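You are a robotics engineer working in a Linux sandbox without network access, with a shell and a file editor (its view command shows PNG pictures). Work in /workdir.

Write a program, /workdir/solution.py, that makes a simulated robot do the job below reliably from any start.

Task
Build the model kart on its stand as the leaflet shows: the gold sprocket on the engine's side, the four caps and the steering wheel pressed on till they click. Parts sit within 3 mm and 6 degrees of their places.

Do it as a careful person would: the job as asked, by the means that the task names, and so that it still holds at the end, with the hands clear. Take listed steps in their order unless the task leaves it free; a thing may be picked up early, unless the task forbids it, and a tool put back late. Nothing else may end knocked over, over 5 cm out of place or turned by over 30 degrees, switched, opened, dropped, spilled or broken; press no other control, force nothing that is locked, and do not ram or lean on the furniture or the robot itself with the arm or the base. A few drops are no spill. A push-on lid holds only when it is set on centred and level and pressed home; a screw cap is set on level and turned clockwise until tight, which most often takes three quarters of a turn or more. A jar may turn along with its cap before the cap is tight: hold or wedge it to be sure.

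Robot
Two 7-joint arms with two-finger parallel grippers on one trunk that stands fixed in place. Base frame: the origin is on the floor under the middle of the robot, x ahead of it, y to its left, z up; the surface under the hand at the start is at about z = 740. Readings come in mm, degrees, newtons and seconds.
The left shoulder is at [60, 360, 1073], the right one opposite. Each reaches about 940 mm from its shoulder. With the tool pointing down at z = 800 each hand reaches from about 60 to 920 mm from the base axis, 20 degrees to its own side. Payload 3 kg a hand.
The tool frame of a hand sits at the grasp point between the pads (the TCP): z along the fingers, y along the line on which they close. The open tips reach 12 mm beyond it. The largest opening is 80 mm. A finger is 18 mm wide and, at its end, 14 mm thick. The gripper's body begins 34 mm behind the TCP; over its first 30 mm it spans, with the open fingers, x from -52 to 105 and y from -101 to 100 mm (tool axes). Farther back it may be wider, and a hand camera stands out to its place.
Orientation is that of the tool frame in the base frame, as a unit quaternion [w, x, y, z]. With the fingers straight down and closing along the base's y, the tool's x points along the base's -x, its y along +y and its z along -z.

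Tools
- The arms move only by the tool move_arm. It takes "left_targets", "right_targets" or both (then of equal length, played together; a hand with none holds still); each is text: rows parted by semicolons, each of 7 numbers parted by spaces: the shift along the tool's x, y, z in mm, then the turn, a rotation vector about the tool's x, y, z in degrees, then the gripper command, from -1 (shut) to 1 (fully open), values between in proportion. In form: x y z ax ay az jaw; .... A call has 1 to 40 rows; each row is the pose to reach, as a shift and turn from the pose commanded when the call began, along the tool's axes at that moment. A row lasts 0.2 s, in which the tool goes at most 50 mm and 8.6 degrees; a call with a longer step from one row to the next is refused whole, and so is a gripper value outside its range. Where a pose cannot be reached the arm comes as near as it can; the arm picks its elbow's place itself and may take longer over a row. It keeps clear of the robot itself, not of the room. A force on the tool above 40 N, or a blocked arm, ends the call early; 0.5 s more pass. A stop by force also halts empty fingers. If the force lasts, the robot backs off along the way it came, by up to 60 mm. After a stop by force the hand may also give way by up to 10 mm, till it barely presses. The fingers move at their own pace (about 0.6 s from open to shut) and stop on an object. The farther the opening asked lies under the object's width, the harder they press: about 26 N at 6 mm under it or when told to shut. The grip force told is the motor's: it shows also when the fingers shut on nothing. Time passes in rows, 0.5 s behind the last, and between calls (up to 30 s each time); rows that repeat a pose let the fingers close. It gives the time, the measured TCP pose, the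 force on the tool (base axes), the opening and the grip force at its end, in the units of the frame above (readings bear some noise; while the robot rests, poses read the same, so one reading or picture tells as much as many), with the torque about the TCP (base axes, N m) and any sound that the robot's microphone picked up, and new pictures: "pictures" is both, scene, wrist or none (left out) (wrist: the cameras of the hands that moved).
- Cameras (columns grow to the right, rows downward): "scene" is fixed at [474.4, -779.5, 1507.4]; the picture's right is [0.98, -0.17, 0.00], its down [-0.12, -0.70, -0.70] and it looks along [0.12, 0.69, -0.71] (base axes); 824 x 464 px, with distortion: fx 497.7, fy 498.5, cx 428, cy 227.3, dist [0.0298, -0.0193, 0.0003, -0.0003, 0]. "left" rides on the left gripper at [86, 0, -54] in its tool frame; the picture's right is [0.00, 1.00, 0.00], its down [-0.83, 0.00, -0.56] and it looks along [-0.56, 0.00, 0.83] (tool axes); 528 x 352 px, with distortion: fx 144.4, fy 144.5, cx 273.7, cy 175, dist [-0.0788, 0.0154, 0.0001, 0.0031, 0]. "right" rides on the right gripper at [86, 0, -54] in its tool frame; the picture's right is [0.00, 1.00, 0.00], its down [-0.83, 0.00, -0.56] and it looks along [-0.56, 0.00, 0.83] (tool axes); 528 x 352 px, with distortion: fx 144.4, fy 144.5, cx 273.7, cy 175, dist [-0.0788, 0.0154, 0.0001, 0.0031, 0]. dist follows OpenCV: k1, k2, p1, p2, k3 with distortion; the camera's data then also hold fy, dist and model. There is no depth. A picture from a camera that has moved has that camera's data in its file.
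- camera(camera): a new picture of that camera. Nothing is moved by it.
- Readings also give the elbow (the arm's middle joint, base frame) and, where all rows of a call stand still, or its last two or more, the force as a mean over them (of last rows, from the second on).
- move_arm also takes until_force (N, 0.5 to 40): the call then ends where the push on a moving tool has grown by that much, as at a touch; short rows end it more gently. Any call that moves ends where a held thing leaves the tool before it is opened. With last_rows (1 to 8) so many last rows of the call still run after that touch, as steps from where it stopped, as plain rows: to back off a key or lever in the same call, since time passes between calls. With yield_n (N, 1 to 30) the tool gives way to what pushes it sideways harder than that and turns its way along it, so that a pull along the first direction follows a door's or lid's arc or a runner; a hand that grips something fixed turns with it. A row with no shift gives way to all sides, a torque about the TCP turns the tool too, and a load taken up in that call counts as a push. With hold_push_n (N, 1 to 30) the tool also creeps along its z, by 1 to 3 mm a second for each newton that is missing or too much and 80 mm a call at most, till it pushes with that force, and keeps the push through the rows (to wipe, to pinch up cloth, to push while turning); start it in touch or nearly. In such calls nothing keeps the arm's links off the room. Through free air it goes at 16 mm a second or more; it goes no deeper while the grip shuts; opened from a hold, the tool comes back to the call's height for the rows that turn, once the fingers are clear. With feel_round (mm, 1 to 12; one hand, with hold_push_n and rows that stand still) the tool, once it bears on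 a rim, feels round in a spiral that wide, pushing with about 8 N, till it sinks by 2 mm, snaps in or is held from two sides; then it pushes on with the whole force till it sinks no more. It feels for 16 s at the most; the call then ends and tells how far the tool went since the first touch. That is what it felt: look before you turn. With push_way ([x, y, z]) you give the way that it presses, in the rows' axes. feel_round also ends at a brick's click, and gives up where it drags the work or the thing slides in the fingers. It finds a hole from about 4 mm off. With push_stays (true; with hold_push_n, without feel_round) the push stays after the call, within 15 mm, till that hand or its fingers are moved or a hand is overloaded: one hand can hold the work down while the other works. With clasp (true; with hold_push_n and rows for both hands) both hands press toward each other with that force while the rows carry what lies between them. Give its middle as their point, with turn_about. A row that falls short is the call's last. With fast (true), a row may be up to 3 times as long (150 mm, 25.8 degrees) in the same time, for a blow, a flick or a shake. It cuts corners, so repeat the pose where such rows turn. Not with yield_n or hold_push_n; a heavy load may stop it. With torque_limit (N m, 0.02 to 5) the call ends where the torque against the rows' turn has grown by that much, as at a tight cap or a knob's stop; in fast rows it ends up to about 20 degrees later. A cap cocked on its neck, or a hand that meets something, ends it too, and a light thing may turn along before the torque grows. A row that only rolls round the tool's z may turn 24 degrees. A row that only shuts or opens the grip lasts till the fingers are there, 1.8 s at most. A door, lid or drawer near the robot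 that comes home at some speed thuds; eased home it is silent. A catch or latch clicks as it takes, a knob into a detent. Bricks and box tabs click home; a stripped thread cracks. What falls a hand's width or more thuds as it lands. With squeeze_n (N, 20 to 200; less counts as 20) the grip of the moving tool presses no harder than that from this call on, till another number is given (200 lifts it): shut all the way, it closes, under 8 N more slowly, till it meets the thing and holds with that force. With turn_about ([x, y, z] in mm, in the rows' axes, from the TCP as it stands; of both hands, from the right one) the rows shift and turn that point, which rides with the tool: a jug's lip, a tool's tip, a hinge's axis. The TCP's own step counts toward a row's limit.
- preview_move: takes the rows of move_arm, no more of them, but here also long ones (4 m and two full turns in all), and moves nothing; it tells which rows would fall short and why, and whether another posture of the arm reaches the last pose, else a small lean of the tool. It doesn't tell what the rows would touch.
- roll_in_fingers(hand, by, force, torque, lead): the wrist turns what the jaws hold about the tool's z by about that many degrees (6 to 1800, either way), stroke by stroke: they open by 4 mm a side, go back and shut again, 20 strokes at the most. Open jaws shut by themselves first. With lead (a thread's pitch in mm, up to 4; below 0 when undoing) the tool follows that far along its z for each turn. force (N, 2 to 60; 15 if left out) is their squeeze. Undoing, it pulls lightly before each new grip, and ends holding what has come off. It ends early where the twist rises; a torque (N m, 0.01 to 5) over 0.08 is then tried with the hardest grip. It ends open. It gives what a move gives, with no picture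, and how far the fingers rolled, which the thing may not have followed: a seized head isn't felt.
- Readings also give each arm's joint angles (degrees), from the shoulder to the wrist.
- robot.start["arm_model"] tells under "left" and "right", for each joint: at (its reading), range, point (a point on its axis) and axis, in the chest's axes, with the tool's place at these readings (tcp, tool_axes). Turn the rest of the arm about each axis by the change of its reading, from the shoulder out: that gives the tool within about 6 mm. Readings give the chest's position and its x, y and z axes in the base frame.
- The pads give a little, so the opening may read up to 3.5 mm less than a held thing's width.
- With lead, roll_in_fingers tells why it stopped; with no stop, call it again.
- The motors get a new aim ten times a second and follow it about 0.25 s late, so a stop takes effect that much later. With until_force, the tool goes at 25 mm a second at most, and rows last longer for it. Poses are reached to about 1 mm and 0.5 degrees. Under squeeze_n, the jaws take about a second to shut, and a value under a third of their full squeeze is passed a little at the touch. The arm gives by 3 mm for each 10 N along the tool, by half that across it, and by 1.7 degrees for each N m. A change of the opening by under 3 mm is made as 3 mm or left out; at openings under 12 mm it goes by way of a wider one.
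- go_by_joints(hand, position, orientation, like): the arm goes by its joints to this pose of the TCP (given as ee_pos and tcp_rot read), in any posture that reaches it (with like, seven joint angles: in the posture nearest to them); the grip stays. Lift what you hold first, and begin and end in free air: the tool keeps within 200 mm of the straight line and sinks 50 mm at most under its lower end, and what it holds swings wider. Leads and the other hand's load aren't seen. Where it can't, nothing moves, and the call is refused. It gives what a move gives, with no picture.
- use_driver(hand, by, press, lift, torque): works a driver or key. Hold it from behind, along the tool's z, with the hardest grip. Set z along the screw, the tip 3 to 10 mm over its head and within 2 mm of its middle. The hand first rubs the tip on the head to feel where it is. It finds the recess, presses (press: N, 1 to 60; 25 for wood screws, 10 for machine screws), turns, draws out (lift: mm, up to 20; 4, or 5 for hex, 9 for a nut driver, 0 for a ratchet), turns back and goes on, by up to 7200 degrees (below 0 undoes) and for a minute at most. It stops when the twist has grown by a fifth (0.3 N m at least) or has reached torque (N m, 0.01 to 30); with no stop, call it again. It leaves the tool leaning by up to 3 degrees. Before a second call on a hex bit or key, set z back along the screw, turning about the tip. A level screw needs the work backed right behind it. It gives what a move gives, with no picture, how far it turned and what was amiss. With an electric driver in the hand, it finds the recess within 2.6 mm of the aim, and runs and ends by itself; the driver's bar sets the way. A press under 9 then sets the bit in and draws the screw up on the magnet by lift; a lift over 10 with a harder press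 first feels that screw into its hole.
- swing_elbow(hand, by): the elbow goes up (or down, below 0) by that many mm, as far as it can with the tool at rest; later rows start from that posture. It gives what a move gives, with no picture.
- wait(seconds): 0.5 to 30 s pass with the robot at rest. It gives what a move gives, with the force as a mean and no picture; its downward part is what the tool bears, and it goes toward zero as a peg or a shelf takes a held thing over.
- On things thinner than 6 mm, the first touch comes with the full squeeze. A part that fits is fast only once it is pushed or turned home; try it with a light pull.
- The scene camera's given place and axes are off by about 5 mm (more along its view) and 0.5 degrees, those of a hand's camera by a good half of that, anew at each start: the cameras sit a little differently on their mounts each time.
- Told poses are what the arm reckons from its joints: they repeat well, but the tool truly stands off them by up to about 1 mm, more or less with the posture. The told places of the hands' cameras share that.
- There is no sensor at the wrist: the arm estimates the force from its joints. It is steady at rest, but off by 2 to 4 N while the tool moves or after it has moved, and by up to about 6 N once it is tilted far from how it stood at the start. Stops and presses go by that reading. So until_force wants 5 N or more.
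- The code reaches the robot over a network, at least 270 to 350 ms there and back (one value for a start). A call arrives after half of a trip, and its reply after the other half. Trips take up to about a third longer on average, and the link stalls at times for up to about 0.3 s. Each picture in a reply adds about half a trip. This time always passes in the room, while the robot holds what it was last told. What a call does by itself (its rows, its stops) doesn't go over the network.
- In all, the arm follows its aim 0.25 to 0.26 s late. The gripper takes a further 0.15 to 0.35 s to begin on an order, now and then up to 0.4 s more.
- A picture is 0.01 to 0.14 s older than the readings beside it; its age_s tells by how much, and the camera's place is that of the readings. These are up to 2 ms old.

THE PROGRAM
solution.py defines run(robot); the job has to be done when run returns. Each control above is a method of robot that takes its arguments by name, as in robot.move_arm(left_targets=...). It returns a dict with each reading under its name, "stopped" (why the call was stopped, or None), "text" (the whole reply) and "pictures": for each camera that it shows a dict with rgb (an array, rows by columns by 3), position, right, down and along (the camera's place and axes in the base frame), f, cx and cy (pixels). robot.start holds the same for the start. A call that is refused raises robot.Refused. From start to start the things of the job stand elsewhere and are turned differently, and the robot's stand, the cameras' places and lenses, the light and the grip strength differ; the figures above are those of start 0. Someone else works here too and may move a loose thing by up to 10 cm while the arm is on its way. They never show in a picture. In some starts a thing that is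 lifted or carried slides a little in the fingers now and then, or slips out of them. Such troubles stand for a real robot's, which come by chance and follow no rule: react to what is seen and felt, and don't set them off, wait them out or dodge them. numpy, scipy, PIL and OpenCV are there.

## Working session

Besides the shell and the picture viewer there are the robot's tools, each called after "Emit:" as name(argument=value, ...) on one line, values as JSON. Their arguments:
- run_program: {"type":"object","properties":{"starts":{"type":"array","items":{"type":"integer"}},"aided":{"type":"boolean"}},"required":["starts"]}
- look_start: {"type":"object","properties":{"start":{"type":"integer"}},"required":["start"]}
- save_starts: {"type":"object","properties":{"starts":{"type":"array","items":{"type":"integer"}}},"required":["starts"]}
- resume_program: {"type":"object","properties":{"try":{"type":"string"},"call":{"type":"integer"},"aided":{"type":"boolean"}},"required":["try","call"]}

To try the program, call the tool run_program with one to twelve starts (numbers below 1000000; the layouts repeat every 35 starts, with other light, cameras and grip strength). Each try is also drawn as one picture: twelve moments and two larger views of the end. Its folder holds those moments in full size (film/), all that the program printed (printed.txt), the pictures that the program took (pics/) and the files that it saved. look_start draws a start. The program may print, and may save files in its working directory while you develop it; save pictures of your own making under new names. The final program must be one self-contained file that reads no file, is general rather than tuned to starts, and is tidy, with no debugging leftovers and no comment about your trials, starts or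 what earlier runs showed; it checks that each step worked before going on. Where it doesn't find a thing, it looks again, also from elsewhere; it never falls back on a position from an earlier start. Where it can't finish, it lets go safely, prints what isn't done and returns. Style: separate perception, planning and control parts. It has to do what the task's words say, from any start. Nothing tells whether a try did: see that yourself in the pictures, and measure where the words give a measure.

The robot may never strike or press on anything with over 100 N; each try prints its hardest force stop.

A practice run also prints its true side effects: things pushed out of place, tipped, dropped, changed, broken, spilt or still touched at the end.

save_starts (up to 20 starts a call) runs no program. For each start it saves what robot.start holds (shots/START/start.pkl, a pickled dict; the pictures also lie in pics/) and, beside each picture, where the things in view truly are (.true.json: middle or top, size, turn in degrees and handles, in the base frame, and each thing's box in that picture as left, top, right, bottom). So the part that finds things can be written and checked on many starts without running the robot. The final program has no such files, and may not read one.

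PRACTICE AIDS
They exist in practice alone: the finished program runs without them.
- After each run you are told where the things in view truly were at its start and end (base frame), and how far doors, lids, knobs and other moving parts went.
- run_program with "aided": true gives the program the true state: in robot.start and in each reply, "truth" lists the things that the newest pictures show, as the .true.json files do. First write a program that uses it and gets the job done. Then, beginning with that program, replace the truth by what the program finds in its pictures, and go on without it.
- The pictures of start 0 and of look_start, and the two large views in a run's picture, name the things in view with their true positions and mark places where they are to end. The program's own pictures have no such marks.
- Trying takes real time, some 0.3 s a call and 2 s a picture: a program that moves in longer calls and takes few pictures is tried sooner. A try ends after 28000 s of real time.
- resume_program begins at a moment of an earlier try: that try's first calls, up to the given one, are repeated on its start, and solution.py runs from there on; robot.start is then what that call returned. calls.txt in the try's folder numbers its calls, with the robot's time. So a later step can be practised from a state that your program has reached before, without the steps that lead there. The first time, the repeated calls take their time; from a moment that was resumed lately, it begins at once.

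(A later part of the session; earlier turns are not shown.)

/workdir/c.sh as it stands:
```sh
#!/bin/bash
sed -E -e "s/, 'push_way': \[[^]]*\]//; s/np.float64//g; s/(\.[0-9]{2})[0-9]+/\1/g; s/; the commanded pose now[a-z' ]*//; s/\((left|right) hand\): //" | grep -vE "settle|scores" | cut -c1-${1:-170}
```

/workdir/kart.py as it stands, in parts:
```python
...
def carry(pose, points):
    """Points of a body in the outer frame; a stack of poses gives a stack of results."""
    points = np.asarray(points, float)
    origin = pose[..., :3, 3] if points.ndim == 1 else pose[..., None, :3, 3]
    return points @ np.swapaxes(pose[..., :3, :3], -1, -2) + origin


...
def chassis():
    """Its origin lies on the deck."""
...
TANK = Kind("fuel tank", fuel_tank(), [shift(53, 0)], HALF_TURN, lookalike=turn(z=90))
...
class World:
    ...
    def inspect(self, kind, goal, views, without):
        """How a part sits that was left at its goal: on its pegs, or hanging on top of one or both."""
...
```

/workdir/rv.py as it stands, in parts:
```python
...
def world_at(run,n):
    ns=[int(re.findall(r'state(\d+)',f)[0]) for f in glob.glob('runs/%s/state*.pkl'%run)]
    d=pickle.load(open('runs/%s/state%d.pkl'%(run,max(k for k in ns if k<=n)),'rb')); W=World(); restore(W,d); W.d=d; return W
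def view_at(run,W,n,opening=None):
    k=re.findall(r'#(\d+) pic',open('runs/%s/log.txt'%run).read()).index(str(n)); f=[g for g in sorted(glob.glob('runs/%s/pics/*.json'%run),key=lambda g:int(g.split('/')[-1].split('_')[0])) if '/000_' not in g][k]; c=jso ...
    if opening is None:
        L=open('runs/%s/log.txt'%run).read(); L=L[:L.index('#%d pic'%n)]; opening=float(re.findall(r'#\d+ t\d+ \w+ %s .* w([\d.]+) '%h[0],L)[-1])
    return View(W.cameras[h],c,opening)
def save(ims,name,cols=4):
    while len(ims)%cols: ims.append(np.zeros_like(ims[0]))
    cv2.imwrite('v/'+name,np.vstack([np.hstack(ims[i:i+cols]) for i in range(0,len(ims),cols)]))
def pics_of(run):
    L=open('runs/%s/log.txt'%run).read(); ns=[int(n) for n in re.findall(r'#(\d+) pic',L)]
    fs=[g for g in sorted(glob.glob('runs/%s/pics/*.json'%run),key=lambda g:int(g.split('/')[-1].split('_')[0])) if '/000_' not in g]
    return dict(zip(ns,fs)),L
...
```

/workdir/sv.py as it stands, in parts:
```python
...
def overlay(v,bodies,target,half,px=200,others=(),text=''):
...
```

Emit:
run_program(starts=[39,40,44,45,50,53,56,57,69], aided=true)

```text
start 39: the program ran to its end; ended at 1093 s after 522 calls; force stops 0; side effects: none; picture: runs/020_start39/film.png
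truly, at the start (base frame, mm): kart rear axle middle [793.0, 135.0, 770.0], turned -90.0 degrees; kart front wheel middle [850.0, -285.0, 769.0], turned -90.0 degrees; side pod middle [548.0, -7.0, 753.0], turned 90.0 degrees; kart front wheel middle [847.0, -227.0, 768.0], turned -103.0 degrees; side pod middle [605.0, -158.0, 761.0], turned -90.0 degrees; kart seat middle [932.0, 210.0, 773.0], turned -104.0 degrees; kart engine middle [829.0, 259.0, 772.0], turned 162.0 degrees; kart radiator middle [787.0, 386.0, 753.0], turned 173.0 degrees; kart silencer middle [733.0, 255.0, 766.0], turned -12.0 degrees; steering column middle [781.0, -336.0, 776.0], turned -70.0 degrees; kart fuel tank middle [884.0, -362.0, 766.0], turned 94.0 degrees; number panel middle [715.0, -333.0, 777.0], turned 86.0 degrees; nose cone middle [784.0, -520.0, 752.0], turned 61.0 degrees; kart rear bumper middle [795.0, 315.0, 764.0], turned -90.0 degrees; axle cap middle [583.0, 132.0, 756.0], turned 79.0 degrees; kingpin cap middle [807.0, -277.0, 756.0], turned 102.0 degrees
truly, at the end (base frame, mm): kart rear axle middle [745.0, 15.0, 781.0], turned -90.0 degrees; kart front wheel middle [807.0, -146.0, 779.0], turned -89.0 degrees; side pod middle [672.0, -63.0, 779.0], turned 90.0 degrees; kart front wheel middle [684.0, -147.0, 779.0], turned 90.0 degrees; side pod middle [818.0, -63.0, 779.0], turned -90.0 degrees; kart seat middle [745.0, -30.0, 797.0], turned -90.0 degrees; kart engine middle [705.0, -32.0, 790.0], turned -90.0 degrees; kart radiator middle [786.0, -32.0, 793.0], turned 90.0 degrees; kart silencer middle [745.0, 44.0, 784.0], turned 91.0 degrees; steering column middle [746.0, -87.0, 794.0], turned -89.0 degrees; kart fuel tank middle [745.0, -119.0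, 784.0], turned 90.0 degrees; number panel middle [746.0, -153.0, 795.0], turned -90.0 degrees; nose cone middle [745.0, -191.0, 779.0], turned -90.0 degrees; kart rear bumper middle [745.0, 67.0, 782.0], turned -90.0 degrees; axle cap middle [699.0, 14.0, 792.0], turned 91.0 degrees; kingpin cap middle [793.0, -146.0, 793.0], turned 88.0 degrees
The kart is built.

start 40: the program ran to its end; ended at 1009 s after 516 calls; force stops 0; side effects: none; picture: runs/020_start40/film.png
truly, at the start (base frame, mm): kart rear axle middle [693.0, 135.0, 770.0], turned -90.0 degrees; kart front wheel middle [740.0, -249.0, 768.0], turned -111.0 degrees; side pod middle [506.0, 18.0, 761.0], turned -90.0 degrees; kart front wheel middle [663.0, -285.0, 769.0], turned -90.0 degrees; side pod middle [775.0, -157.0, 761.0], turned 106.0 degrees; kart seat middle [761.0, 227.0, 779.0], turned -90.0 degrees; kart engine middle [705.0, 203.0, 772.0], turned 73.0 degrees; kart radiator middle [825.0, 271.0, 765.0], turned -4.0 degrees; kart silencer middle [580.0, 208.0, 766.0], turned -32.0 degrees; steering column middle [700.0, -418.0, 776.0], turned 36.0 degrees; kart fuel tank middle [761.0, -365.0, 766.0], turned -90.0 degrees; number panel middle [599.0, -395.0, 777.0], turned -2.0 degrees; nose cone middle [711.0, -525.0, 752.0], turned -117.0 degrees; kart rear bumper middle [641.0, 332.0, 764.0], turned 69.0 degrees; axle cap middle [468.0, 120.0, 752.0], turned 161.0 degrees; kingpin cap middle [635.0, -332.0, 756.0], turned 62.0 degrees
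truly, at the end (base frame, mm): kart rear axle middle [645.0, 14.0, 781.0], turned -90.0 degrees; kart front wheel middle [706.0, -146.0, 779.0], turned -92.0 degrees; side pod middle [571.0, -63.0, 779.0], turned 90.0 degrees; kart front wheel middle [583.0, -147.0, 779.0], turned 90.0 degrees; side pod middle [718.0, -63.0, 779.0], turned -90.0 degrees; kart seat middle [644.0, -30.0, 797.0], turned -90.0 degrees; kart engine middle [604.0, -32.0, 790.0], turned -91.0 degrees; kart radiator middle [686.0, -32.0, 793.0], turned 90.0 degrees; kart silencer middle [644.0, 44.0, 784.0], turned 91.0 degrees; steering column middle [644.0, -87.0, 794.0], turned -89.0 degrees; kart fuel tank middle [644.0, -120.0, 784.0], turned 89.0 degrees; number panel middle [645.0, -153.0, 795.0], turned -90.0 degrees; nose cone middle [644.0, -191.0, 779.0], turned -90.0 degrees; kart rear bumper middle [644.0, 68.0, 782.0], turned 90.0 degrees; axle cap middle [599.0, 15.0, 792.0], turned -90.0 degrees; kingpin cap middle [693.0, -146.0, 793.0], turned -116.0 degrees
The kart is built.

start 44: the program ran to its end; ended at 1750 s after 736 calls; force stops 0; side effects: none; picture: runs/020_start44/film.png
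truly, at the start (base frame, mm): kart rear axle middle [593.0, 85.0, 770.0], turned -90.0 degrees; kart front wheel middle [650.0, -335.0, 769.0], turned -90.0 degrees; side pod middle [405.0, -32.0, 761.0], turned -90.0 degrees; kart front wheel middle [563.0, -335.0, 769.0], turned -90.0 degrees; side pod middle [405.0, -208.0, 761.0], turned -90.0 degrees; kart seat middle [691.0, 20.0, 779.0], turned 157.0 degrees; kart engine middle [551.0, 199.0, 772.0], turned -69.0 degrees; kart radiator middle [392.0, 162.0, 775.0], turned -4.0 degrees; kart silencer middle [509.0, 176.0, 766.0], turned 0.0 degrees; steering column middle [593.0, -449.0, 776.0], turned 95.0 degrees; kart fuel tank middle [646.0, -417.0, 766.0], turned 52.0 degrees; number panel middle [495.0, -452.0, 777.0], turned 178.0 degrees; nose cone middle [540.0, -564.0, 752.0], turned -96.0 degrees; kart rear bumper middle [553.0, 257.0, 764.0], turned -91.0 degrees; axle cap middle [362.0, -117.0, 747.0], turned -57.0 degrees; kingpin cap middle [643.0, -253.0, 756.0], turned -74.0 degrees
truly, at the end (base frame, mm): kart rear axle middle [545.0, -35.0, 781.0], turned -90.0 degrees; kart front wheel middle [483.0, -196.0, 779.0], turned 88.0 degrees; side pod middle [472.0, -113.0, 779.0], turned 90.0 degrees; kart front wheel middle [607.0, -196.0, 779.0], turned -90.0 degrees; side pod middle [618.0, -113.0, 779.0], turned -90.0 degrees; kart seat middle [545.0, -80.0, 797.0], turned -90.0 degrees; kart engine middle [505.0, -81.0, 790.0], turned -90.0 degrees; kart radiator middle [586.0, -82.0, 793.0], turned -90.0 degrees; kart silencer middle [545.0, -6.0, 784.0], turned 91.0 degrees; steering column middle [545.0, -136.0, 794.0], turned -90.0 degrees; kart fuel tank middle [525.0, -159.0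, 781.0], turned -124.0 degrees; number panel middle [545.0, -202.0, 795.0], turned -90.0 degrees; nose cone middle [545.0, -241.0, 779.0], turned -90.0 degrees; kart rear bumper middle [545.0, 18.0, 782.0], turned 90.0 degrees; axle cap middle [591.0, -35.0, 792.0], turned 90.0 degrees; kingpin cap middle [593.0, -196.0, 793.0], turned 122.0 degrees
Not fitted: fuel tank

start 45: the program ran to its end; ended at 2891 s after 1226 calls; force stops 1, the hardest at 40 N; side effects: none; picture: runs/020_start45/film.png
truly, at the start (base frame, mm): kart rear axle middle [666.0, 215.0, 770.0], turned 0.0 degrees; kart front wheel middle [632.0, -209.0, 768.0], turned 90.0 degrees; side pod middle [406.0, 118.0, 761.0], turned -90.0 degrees; kart front wheel middle [563.0, -185.0, 769.0], turned -90.0 degrees; side pod middle [405.0, -58.0, 761.0], turned -90.0 degrees; kart seat middle [753.0, 333.0, 769.0], turned 28.0 degrees; kart engine middle [542.0, 324.0, 772.0], turned 72.0 degrees; kart radiator middle [763.0, 418.0, 747.0], turned -12.0 degrees; kart silencer middle [390.0, 423.0, 766.0], turned 107.0 degrees; steering column middle [585.0, -265.0, 776.0], turned -90.0 degrees; kart fuel tank middle [653.0, -148.0, 766.0], turned -66.0 degrees; number panel middle [483.0, -296.0, 777.0], turned 44.0 degrees; nose cone middle [631.0, -414.0, 757.0], turned -33.0 degrees; kart rear bumper middle [588.0, 444.0, 764.0], turned 86.0 degrees; axle cap middle [397.0, 322.0, 756.0], turned 53.0 degrees; kingpin cap middle [531.0, -277.0, 756.0], turned 129.0 degrees
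truly, at the end (base frame, mm): kart rear axle middle [546.0, 114.0, 781.0], turned -90.0 degrees; kart front wheel middle [484.0, -47.0, 779.0], turned 89.0 degrees; side pod middle [472.0, 36.0, 779.0], turned 90.0 degrees; kart front wheel middle [607.0, -46.0, 779.0], turned -86.0 degrees; side pod middle [619.0, 36.0, 779.0], turned -91.0 degrees; kart seat middle [570.0, 32.0, 794.0], turned -18.0 degrees; kart engine middle [505.0, 68.0, 790.0], turned -91.0 degrees; kart radiator middle [561.0, 78.0, 785.0], turned 89.0 degrees; kart silencer middle [546.0, 143.0, 784.0], turned 90.0 degrees; steering column middle [511.0, 6.0, 790.0], turned -80.0 degrees; kart fuel tank middle [545.0, -20.0, 784.0], turned -88.0 degrees; number panel middle [545.0, -54.0, 795.0], turned -89.0 degrees; nose cone middle [546.0, -92.0, 779.0], turned -90.0 degrees; kart rear bumper middle [546.0, 167.0, 782.0], turned 90.0 degrees; axle cap middle [499.0, 114.0, 792.0], turned 89.0 degrees; kingpin cap middle [593.0, -47.0, 793.0], turned 142.0 degrees
Not fitted: radiator

start 50: the program ran to its end; ended at 968 s after 503 calls; force stops 0; side effects: none; picture: runs/020_start50/film.png
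truly, at the start (base frame, mm): kart rear axle middle [743.0, 185.0, 770.0], turned -90.0 degrees; kart front wheel middle [785.0, -258.0, 768.0], turned 109.0 degrees; side pod middle [556.0, 68.0, 761.0], turned -90.0 degrees; kart front wheel middle [713.0, -235.0, 769.0], turned -90.0 degrees; side pod middle [555.0, -108.0, 761.0], turned -90.0 degrees; kart seat middle [889.0, 83.0, 767.0], turned 147.0 degrees; kart engine middle [746.0, 335.0, 772.0], turned -167.0 degrees; kart radiator middle [542.0, 294.0, 775.0], turned -135.0 degrees; kart silencer middle [551.0, 351.0, 766.0], turned 88.0 degrees; steering column middle [763.0, -322.0, 776.0], turned 145.0 degrees; kart fuel tank middle [811.0, -315.0, 766.0], turned -90.0 degrees; number panel middle [678.0, -302.0, 777.0], turned 8.0 degrees; nose cone middle [772.0, -432.0, 761.0], turned -151.0 degrees; kart rear bumper middle [643.0, 399.0, 764.0], turned -2.0 degrees; axle cap middle [707.0, 388.0, 756.0], turned -78.0 degrees; kingpin cap middle [817.0, -183.0, 756.0], turned -120.0 degrees
truly, at the end (base frame, mm): kart rear axle middle [695.0, 65.0, 781.0], turned -90.0 degrees; kart front wheel middle [757.0, -97.0, 779.0], turned -90.0 degrees; side pod middle [622.0, -14.0, 779.0], turned 90.0 degrees; kart front wheel middle [634.0, -97.0, 779.0], turned 90.0 degrees; side pod middle [769.0, -14.0, 779.0], turned -90.0 degrees; kart seat middle [696.0, 20.0, 797.0], turned -89.0 degrees; kart engine middle [656.0, 19.0, 790.0], turned -89.0 degrees; kart radiator middle [737.0, 18.0, 793.0], turned -90.0 degrees; kart silencer middle [696.0, 94.0, 784.0], turned 91.0 degrees; steering column middle [696.0, -37.0, 794.0], turned -90.0 degrees; kart fuel tank middle [696.0, -69.0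, 784.0], turned 90.0 degrees; number panel middle [695.0, -103.0, 795.0], turned -91.0 degrees; nose cone middle [696.0, -141.0, 779.0], turned -90.0 degrees; kart rear bumper middle [695.0, 118.0, 782.0], turned 90.0 degrees; axle cap middle [650.0, 65.0, 792.0], turned 89.0 degrees; kingpin cap middle [647.0, -96.0, 793.0], turned -137.0 degrees
The kart is built.

start 53: the program ran to its end; ended at 966 s after 497 calls; force stops 0; side effects: none; picture: runs/020_start53/film.png
truly, at the start (base frame, mm): kart rear axle middle [693.0, 185.0, 770.0], turned -90.0 degrees; kart front wheel middle [752.0, -197.0, 768.0], turned -30.0 degrees; side pod middle [456.0, 45.0, 752.0], turned 86.0 degrees; kart front wheel middle [686.0, -190.0, 768.0], turned 98.0 degrees; side pod middle [505.0, -108.0, 761.0], turned -90.0 degrees; kart seat middle [856.0, 266.0, 769.0], turned 113.0 degrees; kart engine middle [692.0, 328.0, 772.0], turned -17.0 degrees; kart radiator middle [625.0, 277.0, 775.0], turned -119.0 degrees; kart silencer middle [585.0, 390.0, 766.0], turned -83.0 degrees; steering column middle [698.0, -333.0, 776.0], turned 82.0 degrees; kart fuel tank middle [742.0, -272.0, 766.0], turned 50.0 degrees; number panel middle [605.0, -314.0, 777.0], turned -90.0 degrees; nose cone middle [593.0, -409.0, 761.0], turned -106.0 degrees; kart rear bumper middle [802.0, 393.0, 764.0], turned 104.0 degrees; axle cap middle [575.0, 283.0, 756.0], turned -94.0 degrees; kingpin cap middle [784.0, -121.0, 756.0], turned -27.0 degrees
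truly, at the end (base frame, mm): kart rear axle middle [645.0, 64.0, 781.0], turned -90.0 degrees; kart front wheel middle [584.0, -98.0, 779.0], turned 94.0 degrees; side pod middle [555.0, -227.0, 761.0], turned -60.0 degrees; kart front wheel middle [707.0, -97.0, 779.0], turned -90.0 degrees; side pod middle [719.0, -14.0, 779.0], turned -90.0 degrees; kart seat middle [645.0, 19.0, 797.0], turned -90.0 degrees; kart engine middle [605.0, 18.0, 790.0], turned -89.0 degrees; kart radiator middle [686.0, 17.0, 793.0], turned -90.0 degrees; kart silencer middle [645.0, 93.0, 784.0], turned -90.0 degrees; steering column middle [645.0, -37.0, 794.0], turned -90.0 degrees; kart fuel tank middle [645.0, -70.0, 784.0], turned 90.0 degrees; number panel middle [646.0, -103.0, 795.0], turned -90.0 degrees; nose cone middle [645.0, -141.0, 779.0], turned -89.0 degrees; kart rear bumper middle [645.0, 117.0, 782.0], turned 90.0 degrees; axle cap middle [691.0, 64.0, 792.0], turned -90.0 degrees; kingpin cap middle [693.0, -97.0, 793.0], turned -175.0 degrees
Stopped: row 1 steps farther than a row can; nothing moved
Not fitted: side pod

start 56: the program ran to its end; ended at 1005 s after 493 calls; force stops 0; side effects: none; picture: runs/020_start56/film.png
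truly, at the start (base frame, mm): kart rear axle middle [793.0, 135.0, 770.0], turned -90.0 degrees; kart front wheel middle [854.0, -384.0, 768.0], turned -33.0 degrees; side pod middle [556.0, -13.0, 752.0], turned 78.0 degrees; kart front wheel middle [865.0, -207.0, 768.0], turned 77.0 degrees; side pod middle [606.0, -158.0, 761.0], turned -90.0 degrees; kart seat middle [896.0, 62.0, 779.0], turned 145.0 degrees; kart engine middle [740.0, 208.0, 772.0], turned -143.0 degrees; kart radiator middle [658.0, 335.0, 775.0], turned 65.0 degrees; kart silencer middle [723.0, 275.0, 766.0], turned -95.0 degrees; steering column middle [745.0, -371.0, 776.0], turned 22.0 degrees; kart fuel tank middle [782.0, -281.0, 766.0], turned 117.0 degrees; number panel middle [846.0, -314.0, 777.0], turned 13.0 degrees; nose cone middle [661.0, -458.0, 761.0], turned -101.0 degrees; kart rear bumper middle [856.0, 332.0, 764.0], turned 167.0 degrees; axle cap middle [613.0, 366.0, 747.0], turned -7.0 degrees; kingpin cap middle [760.0, -231.0, 756.0], turned -136.0 degrees
truly, at the end (base frame, mm): kart rear axle middle [745.0, 16.0, 781.0], turned -90.0 degrees; kart front wheel middle [806.0, -146.0, 779.0], turned -90.0 degrees; side pod middle [671.0, -63.0, 779.0], turned 90.0 degrees; kart front wheel middle [683.0, -146.0, 779.0], turned 90.0 degrees; side pod middle [818.0, -63.0, 779.0], turned -90.0 degrees; kart seat middle [745.0, -30.0, 797.0], turned -90.0 degrees; kart engine middle [705.0, -31.0, 790.0], turned -89.0 degrees; kart radiator middle [786.0, -32.0, 793.0], turned -90.0 degrees; kart silencer middle [745.0, 44.0, 784.0], turned 90.0 degrees; steering column middle [745.0, -86.0, 794.0], turned -90.0 degrees; kart fuel tank middle [745.0, -118.0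, 784.0], turned 90.0 degrees; number panel middle [745.0, -152.0, 795.0], turned -90.0 degrees; nose cone middle [745.0, -190.0, 779.0], turned -89.0 degrees; kart rear bumper middle [744.0, 68.0, 782.0], turned 90.0 degrees; axle cap middle [699.0, 15.0, 792.0], turned -90.0 degrees; kingpin cap middle [793.0, -146.0, 793.0], turned 89.0 degrees
The kart is built.

start 57: the program ran to its end; ended at 2244 s after 945 calls; force stops 0; side effects: none; picture: runs/020_start57/film.png
truly, at the start (base frame, mm): kart rear axle middle [693.0, 285.0, 770.0], turned -90.0 degrees; kart front wheel middle [768.0, -131.0, 768.0], turned 73.0 degrees; side pod middle [506.0, 168.0, 761.0], turned -90.0 degrees; kart front wheel middle [706.0, -146.0, 768.0], turned -154.0 degrees; side pod middle [506.0, -8.0, 761.0], turned -90.0 degrees; kart seat middle [807.0, 133.0, 779.0], turned 19.0 degrees; kart engine middle [729.0, 397.0, 772.0], turned -41.0 degrees; kart radiator middle [517.0, 409.0, 775.0], turned 104.0 degrees; kart silencer middle [628.0, 432.0, 766.0], turned 115.0 degrees; steering column middle [667.0, -266.0, 776.0], turned 150.0 degrees; kart fuel tank middle [624.0, -249.0, 766.0], turned -95.0 degrees; number panel middle [621.0, -185.0, 777.0], turned 0.0 degrees; nose cone middle [659.0, -378.0, 752.0], turned -143.0 degrees; kart rear bumper middle [773.0, 532.0, 749.0], turned -84.0 degrees; axle cap middle [471.0, 343.0, 753.0], turned -20.0 degrees; kingpin cap middle [748.0, -235.0, 756.0], turned 77.0 degrees
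truly, at the end (base frame, mm): kart rear axle middle [645.0, 165.0, 781.0], turned -90.0 degrees; kart front wheel middle [584.0, 4.0, 779.0], turned 91.0 degrees; side pod middle [572.0, 87.0, 779.0], turned 90.0 degrees; kart front wheel middle [707.0, 4.0, 779.0], turned -90.0 degrees; side pod middle [719.0, 87.0, 779.0], turned -90.0 degrees; kart seat middle [645.0, 120.0, 797.0], turned -90.0 degrees; kart engine middle [606.0, 118.0, 790.0], turned -90.0 degrees; kart radiator middle [686.0, 118.0, 793.0], turned -89.0 degrees; kart silencer middle [646.0, 194.0, 784.0], turned -90.0 degrees; steering column middle [610.0, 71.0, 773.0], turned -100.0 degrees; kart fuel tank middle [646.0, 31.0, 784.0], turned -91.0 degrees; number panel middle [646.0, -3.0, 795.0], turned -90.0 degrees; nose cone middle [646.0, -40.0, 779.0], turned -90.0 degrees; kart rear bumper middle [646.0, 218.0, 782.0], turned -90.0 degrees; axle cap middle [600.0, 165.0, 792.0], turned -90.0 degrees; kingpin cap middle [598.0, 4.0, 793.0], turned -136.0 degrees
Not fitted: steering column, steering wheel

start 69: the program ran to its end; ended at 981 s after 501 calls; force stops 0; side effects: none; picture: runs/020_start69/film.png
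truly, at the start (base frame, mm): kart rear axle middle [879.0, 324.0, 766.0], turned -74.0 degrees; kart front wheel middle [833.0, -148.0, 768.0], turned 159.0 degrees; side pod middle [556.0, 118.0, 761.0], turned -90.0 degrees; kart front wheel middle [819.0, -208.0, 768.0], turned 80.0 degrees; side pod middle [556.0, -58.0, 761.0], turned -90.0 degrees; kart seat middle [913.0, 90.0, 764.0], turned -163.0 degrees; kart engine middle [722.0, 294.0, 772.0], turned -19.0 degrees; kart radiator middle [742.0, 238.0, 775.0], turned 137.0 degrees; kart silencer middle [639.0, 356.0, 766.0], turned 147.0 degrees; steering column middle [696.0, -234.0, 776.0], turned -117.0 degrees; kart fuel tank middle [750.0, -132.0, 766.0], turned 104.0 degrees; number panel middle [655.0, -263.0, 777.0], turned -90.0 degrees; nose cone middle [671.0, -371.0, 761.0], turned 15.0 degrees; kart rear bumper middle [831.0, 468.0, 754.0], turned 74.0 degrees; axle cap middle [597.0, 428.0, 756.0], turned -158.0 degrees; kingpin cap middle [601.0, -306.0, 756.0], turned -128.0 degrees
truly, at the end (base frame, mm): kart rear axle middle [695.0, 114.0, 781.0], turned -90.0 degrees; kart front wheel middle [634.0, -47.0, 779.0], turned 90.0 degrees; side pod middle [622.0, 36.0, 779.0], turned 90.0 degrees; kart front wheel middle [757.0, -47.0, 779.0], turned -90.0 degrees; side pod middle [769.0, 36.0, 779.0], turned -90.0 degrees; kart seat middle [696.0, 69.0, 797.0], turned -90.0 degrees; kart engine middle [656.0, 68.0, 790.0], turned -91.0 degrees; kart radiator middle [737.0, 67.0, 793.0], turned 90.0 degrees; kart silencer middle [696.0, 144.0, 784.0], turned 90.0 degrees; steering column middle [696.0, 13.0, 794.0], turned -90.0 degrees; kart fuel tank middle [696.0, -19.0,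 784.0], turned 90.0 degrees; number panel middle [695.0, -53.0, 795.0], turned -90.0 degrees; nose cone middle [696.0, -91.0, 779.0], turned -90.0 degrees; kart rear bumper middle [696.0, 167.0, 782.0], turned -89.0 degrees; axle cap middle [742.0, 114.0, 792.0], turned -90.0 degrees; kingpin cap middle [648.0, -47.0, 793.0], turned -53.0 degrees
The kart is built.
```

```bash
cd /workdir; cat > ev.sh <<'EOF'
#!/bin/bash
# ./ev.sh RUNPREFIX : events of interest
for d in runs/$1*; do
  echo "== $d snaps $(grep -c "snap'" $d/log.txt) plans $(grep -c '^plan' $d/log.txt) $(grep '^END' $d/log.txt)"
  awk '/^   #/{n=$1} /^=====/{k=$2$3} /^(SLIP|pick failed|go failed|replanning|hand over|Traceback|plan .* None$|examine .* None$)|inspect.* False|40 N|thud|blocked|missing \[./{print n,k,$0} /^plan [a-z ]* \(.[a-z]*., False/{print n,k,"regrasp",$0}' $d/log.txt | sed -E 's/ survey .* missing/ missing/; s/regrasp plan [a-z ]*\(.([lr])[a-z]*., False, ([TF])[a-z]*, ([0-9.]*).*/regrasp \1 \2 \3/; s/ at [-0-9. ]*yaw.*//; s/ +#[0-9]+ t[0-9]+ move//; s/->.*(40 N|thud|blocked).*/\1/' | ./c.sh ${2:-100} | head -${3:-14}
done
EOF
./ev.sh 020
```

```text
== runs/020_start39 snaps 5 plans 22 END real 818 cpu 104
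#50  missing []
#75 axlecap examine axle cap None
#205 seat regrasp l F 9.5
#245 radiator regrasp l F 3.6
#317 fueltank inspect fuel tank 1 [-0.1 0.3 -0.3 | -1.4 -0.5 -1.0] 0.25 False
#473 sidepod regrasp l T 6.3
#485 sidepod hand over True 26.4 26.50 [0.2 -1.3 -1.5 | -0.2 -0.1 -0.1]
== runs/020_start40 snaps 5 plans 24 END real 795 cpu 101
#50  missing []
#285 fueltank inspect fuel tank 1 [0.1 0.1 -0.6 | -0.2 0.3 -0.7] 0.35 False
#362 nosecone regrasp r F 7.3
#384 nosecone SLIP
#455 sidepod SLIP
#466 sidepod SLIP
== runs/020_start44 snaps 5 plans 43 END real 1406 cpu 329
#50  missing []
#74 axlecap regrasp l F 4.2
#112 axlecap regrasp l F 2.2
#312 fueltank inspect fuel tank 1 [0.1 0.1 -0.6 | -0.6 1.1 -1.1] 0.16 False
#435 nosecone regrasp r F 7.1
#555 sidepod inspect fuel tank 4 [0.2 -0.2 4.8 | 10.7 -0.7 -0.3] 0.09 False
#559 sidepod inspect fuel tank 2 [0.4 -0.1 3.4 | 14.1 1.8 0.4] 0.11 False
#563 fueltank examine fuel tank None
#567 fueltank plan fuel tank None
#571 fueltank examine fuel tank None
#575 fueltank plan fuel tank None
#583 fueltank plan fuel tank None
#591 fueltank plan fuel tank None
#599 fueltank plan fuel tank None
== runs/020_start45 snaps 5 plans 45 END real 2525 cpu 361
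#50  missing []
#82 axlecap replanning 0.45 10.87
#228 radiator regrasp l F 4.9
#250 radiator regrasp r F 4.8
#275 radiator replanning 0.58 12.02
#474 engine SLIP
#481 engine examine engine None
#486 engine examine engine None
#486 engine plan engine None
#605 fueltank inspect fuel tank 1 [0.3 -0.2 -0.3 | 0.2 0.6 0.3] 0.31 False
#703 numberpanel replanning 8.42 1.40
#812 numberpanel inspect number panel 1 [0.9 -0.5 3.5 | 0.2 -6.1 -1.4] 0.87 False
#860 sidepod l 7r  40 N
#860 sidepod go failed left (11.73, 0.23) [-14.4  25.5  50.7 139.8 -48.7  44.3 -13.8]
== runs/020_start50 snaps 5 plans 21 END real 787 cpu 95
#50  missing []
#205 seat regrasp l F 4.5
#225 seat regrasp l F 4.0
== runs/020_start53 snaps 5 plans 21 END real 746 cpu 90
#50  missing []
#100 axlecap regrasp l F 7.4
#297 fueltank inspect fuel tank 1 [0.0 -0.0 -0.4 | -0.0 1.4 -0.4] 0.16 False
#462 sidepod regrasp r F 8.3
#488 sidepod go failed right (102.88, 112.80) [-91.2 -36.8 128.3 133.2  91.2  18.6 118. ]
== runs/020_start56 snaps 5 plans 21 END real 786 cpu 106
#50  missing []
#197 seat regrasp l F 6.6
#449 sidepod regrasp l F 7.8
== runs/020_start57 snaps 4 plans 44 END real 1617 cpu 337
#50  missing []
#99 axlecap regrasp l F 2.8
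#184 frontwheel inspect front wheel 1 [0.1 0.1 -0.5 | -0.2 0.9 -0.1] -0.14 False
#188 frontwheel inspect front wheel 2 [-0.0 -0.0 20.6 | -0.8 0.9 0.2] 0.17 False
#429 steeringcolumn replanning 4.74 2.92
#437 steeringcolumn inspect steering column 1 [-0.0 0.1 4.2 | 8.0 0.2 -0.0] 0.49 False
#478 steeringwheel examine steering wheel None
#482 steeringwheel examine steering wheel None
#482 steeringwheel plan steering wheel None
#630 rearbumper regrasp l T 7.9
#642 rearbumper hand over True 17.6 17.60 [-0.3 -0.0 -0.5 | 0.1 -0.0 0.1]
#722 sidepod inspect steering column 4 [0.1 0.0 -0.2 | 0.9 -0.4 -0.0] 0.15 False
#726 sidepod inspect steering column 2 [0.1 0.1 -0.3 | -1.1 1.1 0.1] 0.27 False
#734 steeringcolumn plan steering column None
== runs/020_start69 snaps 5 plans 20 END real 762 cpu 99
#50  missing []
#213 seat regrasp l F 5.7
#304 fueltank replanning 7.99 0.71
```

```bash
cd /workdir && export OMP_NUM_THREADS=1 OPENBLAS_NUM_THREADS=1; cat > sl.sh <<'EOF'
#!/bin/bash
# sl.sh RUN from to [width]: log slice without plain moves
awk -v a="#$2" -v b="#$3" '$1==a{f=1} f{print} $1==b{exit}' runs/$1/log.txt | grep -vE "^   #.* move . [0-9]*r  -> .*[0-9] *$" | ./c.sh ${4:-170}
EOF
chmod +x sl.sh; ./sl.sh 020_start44 310 317 | grep -v pic;  ./sl.sh 020_start44 555 740 | grep -vE "pic|inspect [^f]|None$" | head -30; cat > t1.py <<'EOF'
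from rv import *
import re,sys
run='020_start44'
W=world_at(run,545); ims=[]
p=W.chassis@TANK.places[0]; P,L=pics_of(run)
for n in [k for k in P if 311<k<317 or 548<k<560]:
    v=view_at(run,W,n)
    c=carry(p,[0,0,15])
    ims.append(overlay(v,[(TANK.shape,p)],c,40,240,text=str(n)))
save(ims[:10],'a.png',5)
EOF
python t1.py
```

```text
inspect fuel tank 1 [0.1 0.1 -0.6 | -0.6 1.1 -1.1] 0.16 False at 544.2 -168.5 782.1 yaw 89 tilt 1 TRUE  tank [ 0.8 -1.5  1.9] yaw 90.0 tilt 0
inspect fuel tank 2 [-0.4 -0.0 -0.7 | 0.0 0.7 0.3] 1.03 True at 544.5 -169.2 782.0 yaw 90 tilt 1 TRUE  tank [ 0.5 -0.8  2. ] yaw 90.0 tilt 0
== checkpoint 316 fitted 11 real 513 cpu 71 MB 343
===== silencer
chassis [-0.4 -0.1 -0.2 | 0.1 -0.1 0.1] 0.49 4278
inspect fuel tank 4 [0.2 -0.2 4.8 | 10.7 -0.7 -0.3] 0.09 False at 540.9 -168.5 787.0 yaw -90 tilt 11 TRUE  tank [-15.9   9.5  -6. ] yaw -124.0 tilt 90
inspect fuel tank 2 [0.4 -0.1 3.4 | 14.1 1.8 0.4] 0.11 False at 540.0 -169.4 785.4 yaw -89 tilt 14 TRUE  tank [-15.   10.4  -4.4] yaw -124.0 tilt 90
===== fuel tank
examine fuel tank (0.75, array([19.9, 88.8]), 'at 522.0 -163.8 779.2 yaw -104 tilt 90 TRUE  tank [3.  4.8 1.8] yaw -124.0 tilt 90')
examine fuel tank (0.99, array([  5.6, 176.4]), 'at 524.4 -158.7 779.4 yaw 102 tilt 90 TRUE  tank [ 0.6 -0.3  1.6] yaw -124.0 tilt 90')
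examine fuel tank (0.92, array([0.4, 0.5]), 'at 524.7 -158.7 779.5 yaw 151 tilt 90 TRUE  tank [ 0.3 -0.3  1.5] yaw -124.0 tilt 90')
examine fuel tank (1.05, array([0.3, 0.5]), 'at 524.4 -158.7 779.6 yaw 97 tilt 90 TRUE  tank [ 0.6 -0.3  1.4] yaw -124.0 tilt 90')
examine fuel tank (0.89, array([0.2, 0.2]), 'at 524.6 -158.7 779.6 yaw 130 tilt 90 TRUE  tank [ 0.4 -0.3  1.4] yaw -124.0 tilt 90')
examine fuel tank (1.01, array([0.4, 0.5]), 'at 524.3 -158.6 779.3 yaw -177 tilt 90 TRUE  tank [ 0.7 -0.4  1.7] yaw -124.0 tilt 90')
examine fuel tank (0.85, array([0.4, 0.1]), 'at 524.6 -158.8 779.3 yaw 134 tilt 90 TRUE  tank [ 0.4 -0.2  1.7] yaw -124.0 tilt 90')
examine fuel tank (1.05, array([0.4, 0.2]), 'at 524.3 -158.7 779.5 yaw 76 tilt 90 TRUE  tank [ 0.7 -0.3  1.5] yaw -124.0 tilt 90')
examine fuel tank (0.81, array([0.6, 0.3]), 'at 524.6 -158.8 779.0 yaw 113 tilt 90 TRUE  tank [ 0.4 -0.2  2. ] yaw -124.0 tilt 90')
examine fuel tank (1.04, array([0.8, 0.2]), 'at 524.1 -158.6 779.6 yaw 89 tilt 90 TRUE  tank [ 0.9 -0.4  1.4] yaw -124.0 tilt 90')
examine fuel tank (0.84, array([0.8, 0.2]), 'at 524.7 -159.0 779.3 yaw 119 tilt 90 TRUE  tank [0.3 0.  1.7] yaw -124.0 tilt 90')
examine fuel tank (1.04, array([0.6, 0.1]), 'at 524.2 -158.7 779.4 yaw 81 tilt 90 TRUE  tank [ 0.8 -0.3  1.6] yaw -124.0 tilt 90')
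examine fuel tank (0.93, array([0.6, 0.3]), 'at 524.6 -158.9 779.1 yaw 107 tilt 90 TRUE  tank [ 0.4 -0.1  1.9] yaw -124.0 tilt 90')
examine fuel tank (1.05, array([0.6, 0.2]), 'at 524.2 -158.7 779.4 yaw 87 tilt 90 TRUE  tank [ 0.8 -0.3  1.6] yaw -124.0 tilt 90')
examine fuel tank (0.84, array([0.3, 0.2]), 'at 524.5 -158.8 779.2 yaw 142 tilt 90 TRUE  tank [ 0.5 -0.2  1.8] yaw -124.0 tilt 90')
examine fuel tank (1.06, array([0.4, 0.3]), 'at 524.2 -158.7 779.4 yaw 84 tilt 90 TRUE  tank [ 0.8 -0.3  1.6] yaw -124.0 tilt 90')
examine fuel tank (0.9, array([0.3, 0.2]), 'at 524.6 -158.6 779.4 yaw 129 tilt 90 TRUE  tank [ 0.4 -0.4  1.6] yaw -124.0 tilt 90')
examine fuel tank (1.07, array([0.3, 0.3]), 'at 524.3 -158.6 779.4 yaw 87 tilt 90 TRUE  tank [ 0.7 -0.4  1.6] yaw -124.0 tilt 90')
chassis [-0.5 0.0 -0.0 | 0.1 -0.0 0.1] 0.49 4422
===== fuel tank
examine fuel tank (0.82, array([0.4, 0.2]), 'at 524.6 -158.8 779.2 yaw 112 tilt 90 TRUE  tank [ 0.4 -0.2  1.8] yaw -124.0 tilt 90')
examine fuel tank (1.04, array([0.5, 0.1]), 'at 524.2 -158.7 779.5 yaw 83 tilt 90 TRUE  tank [ 0.8 -0.3  1.5] yaw -124.0 tilt 90')
examine fuel tank (0.96, array([0.5, 0.2]), 'at 524.5 -158.8 779.1 yaw 115 tilt 90 TRUE  tank [ 0.5 -0.2  1.9] yaw -124.0 tilt 90')
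examine fuel tank (1.11, array([0.4, 0.1]), 'at 524.2 -158.7 779.4 yaw 89 tilt 90 TRUE  tank [ 0.8 -0.3  1.6] yaw -124.0 tilt 90')
examine fuel tank (0.82, array([0.6, 0.1]), 'at 524.7 -159.0 779.0 yaw 120 tilt 90 TRUE  tank [ 0.3 -0.   2. ] yaw -124.0 tilt 90')
examine fuel tank (1.02, array([0.6, 0.2]), 'at 524.2 -158.8 779.3 yaw 90 tilt 90 TRUE  tank [ 0.8 -0.2  1.7] yaw -124.0 tilt 90')
```

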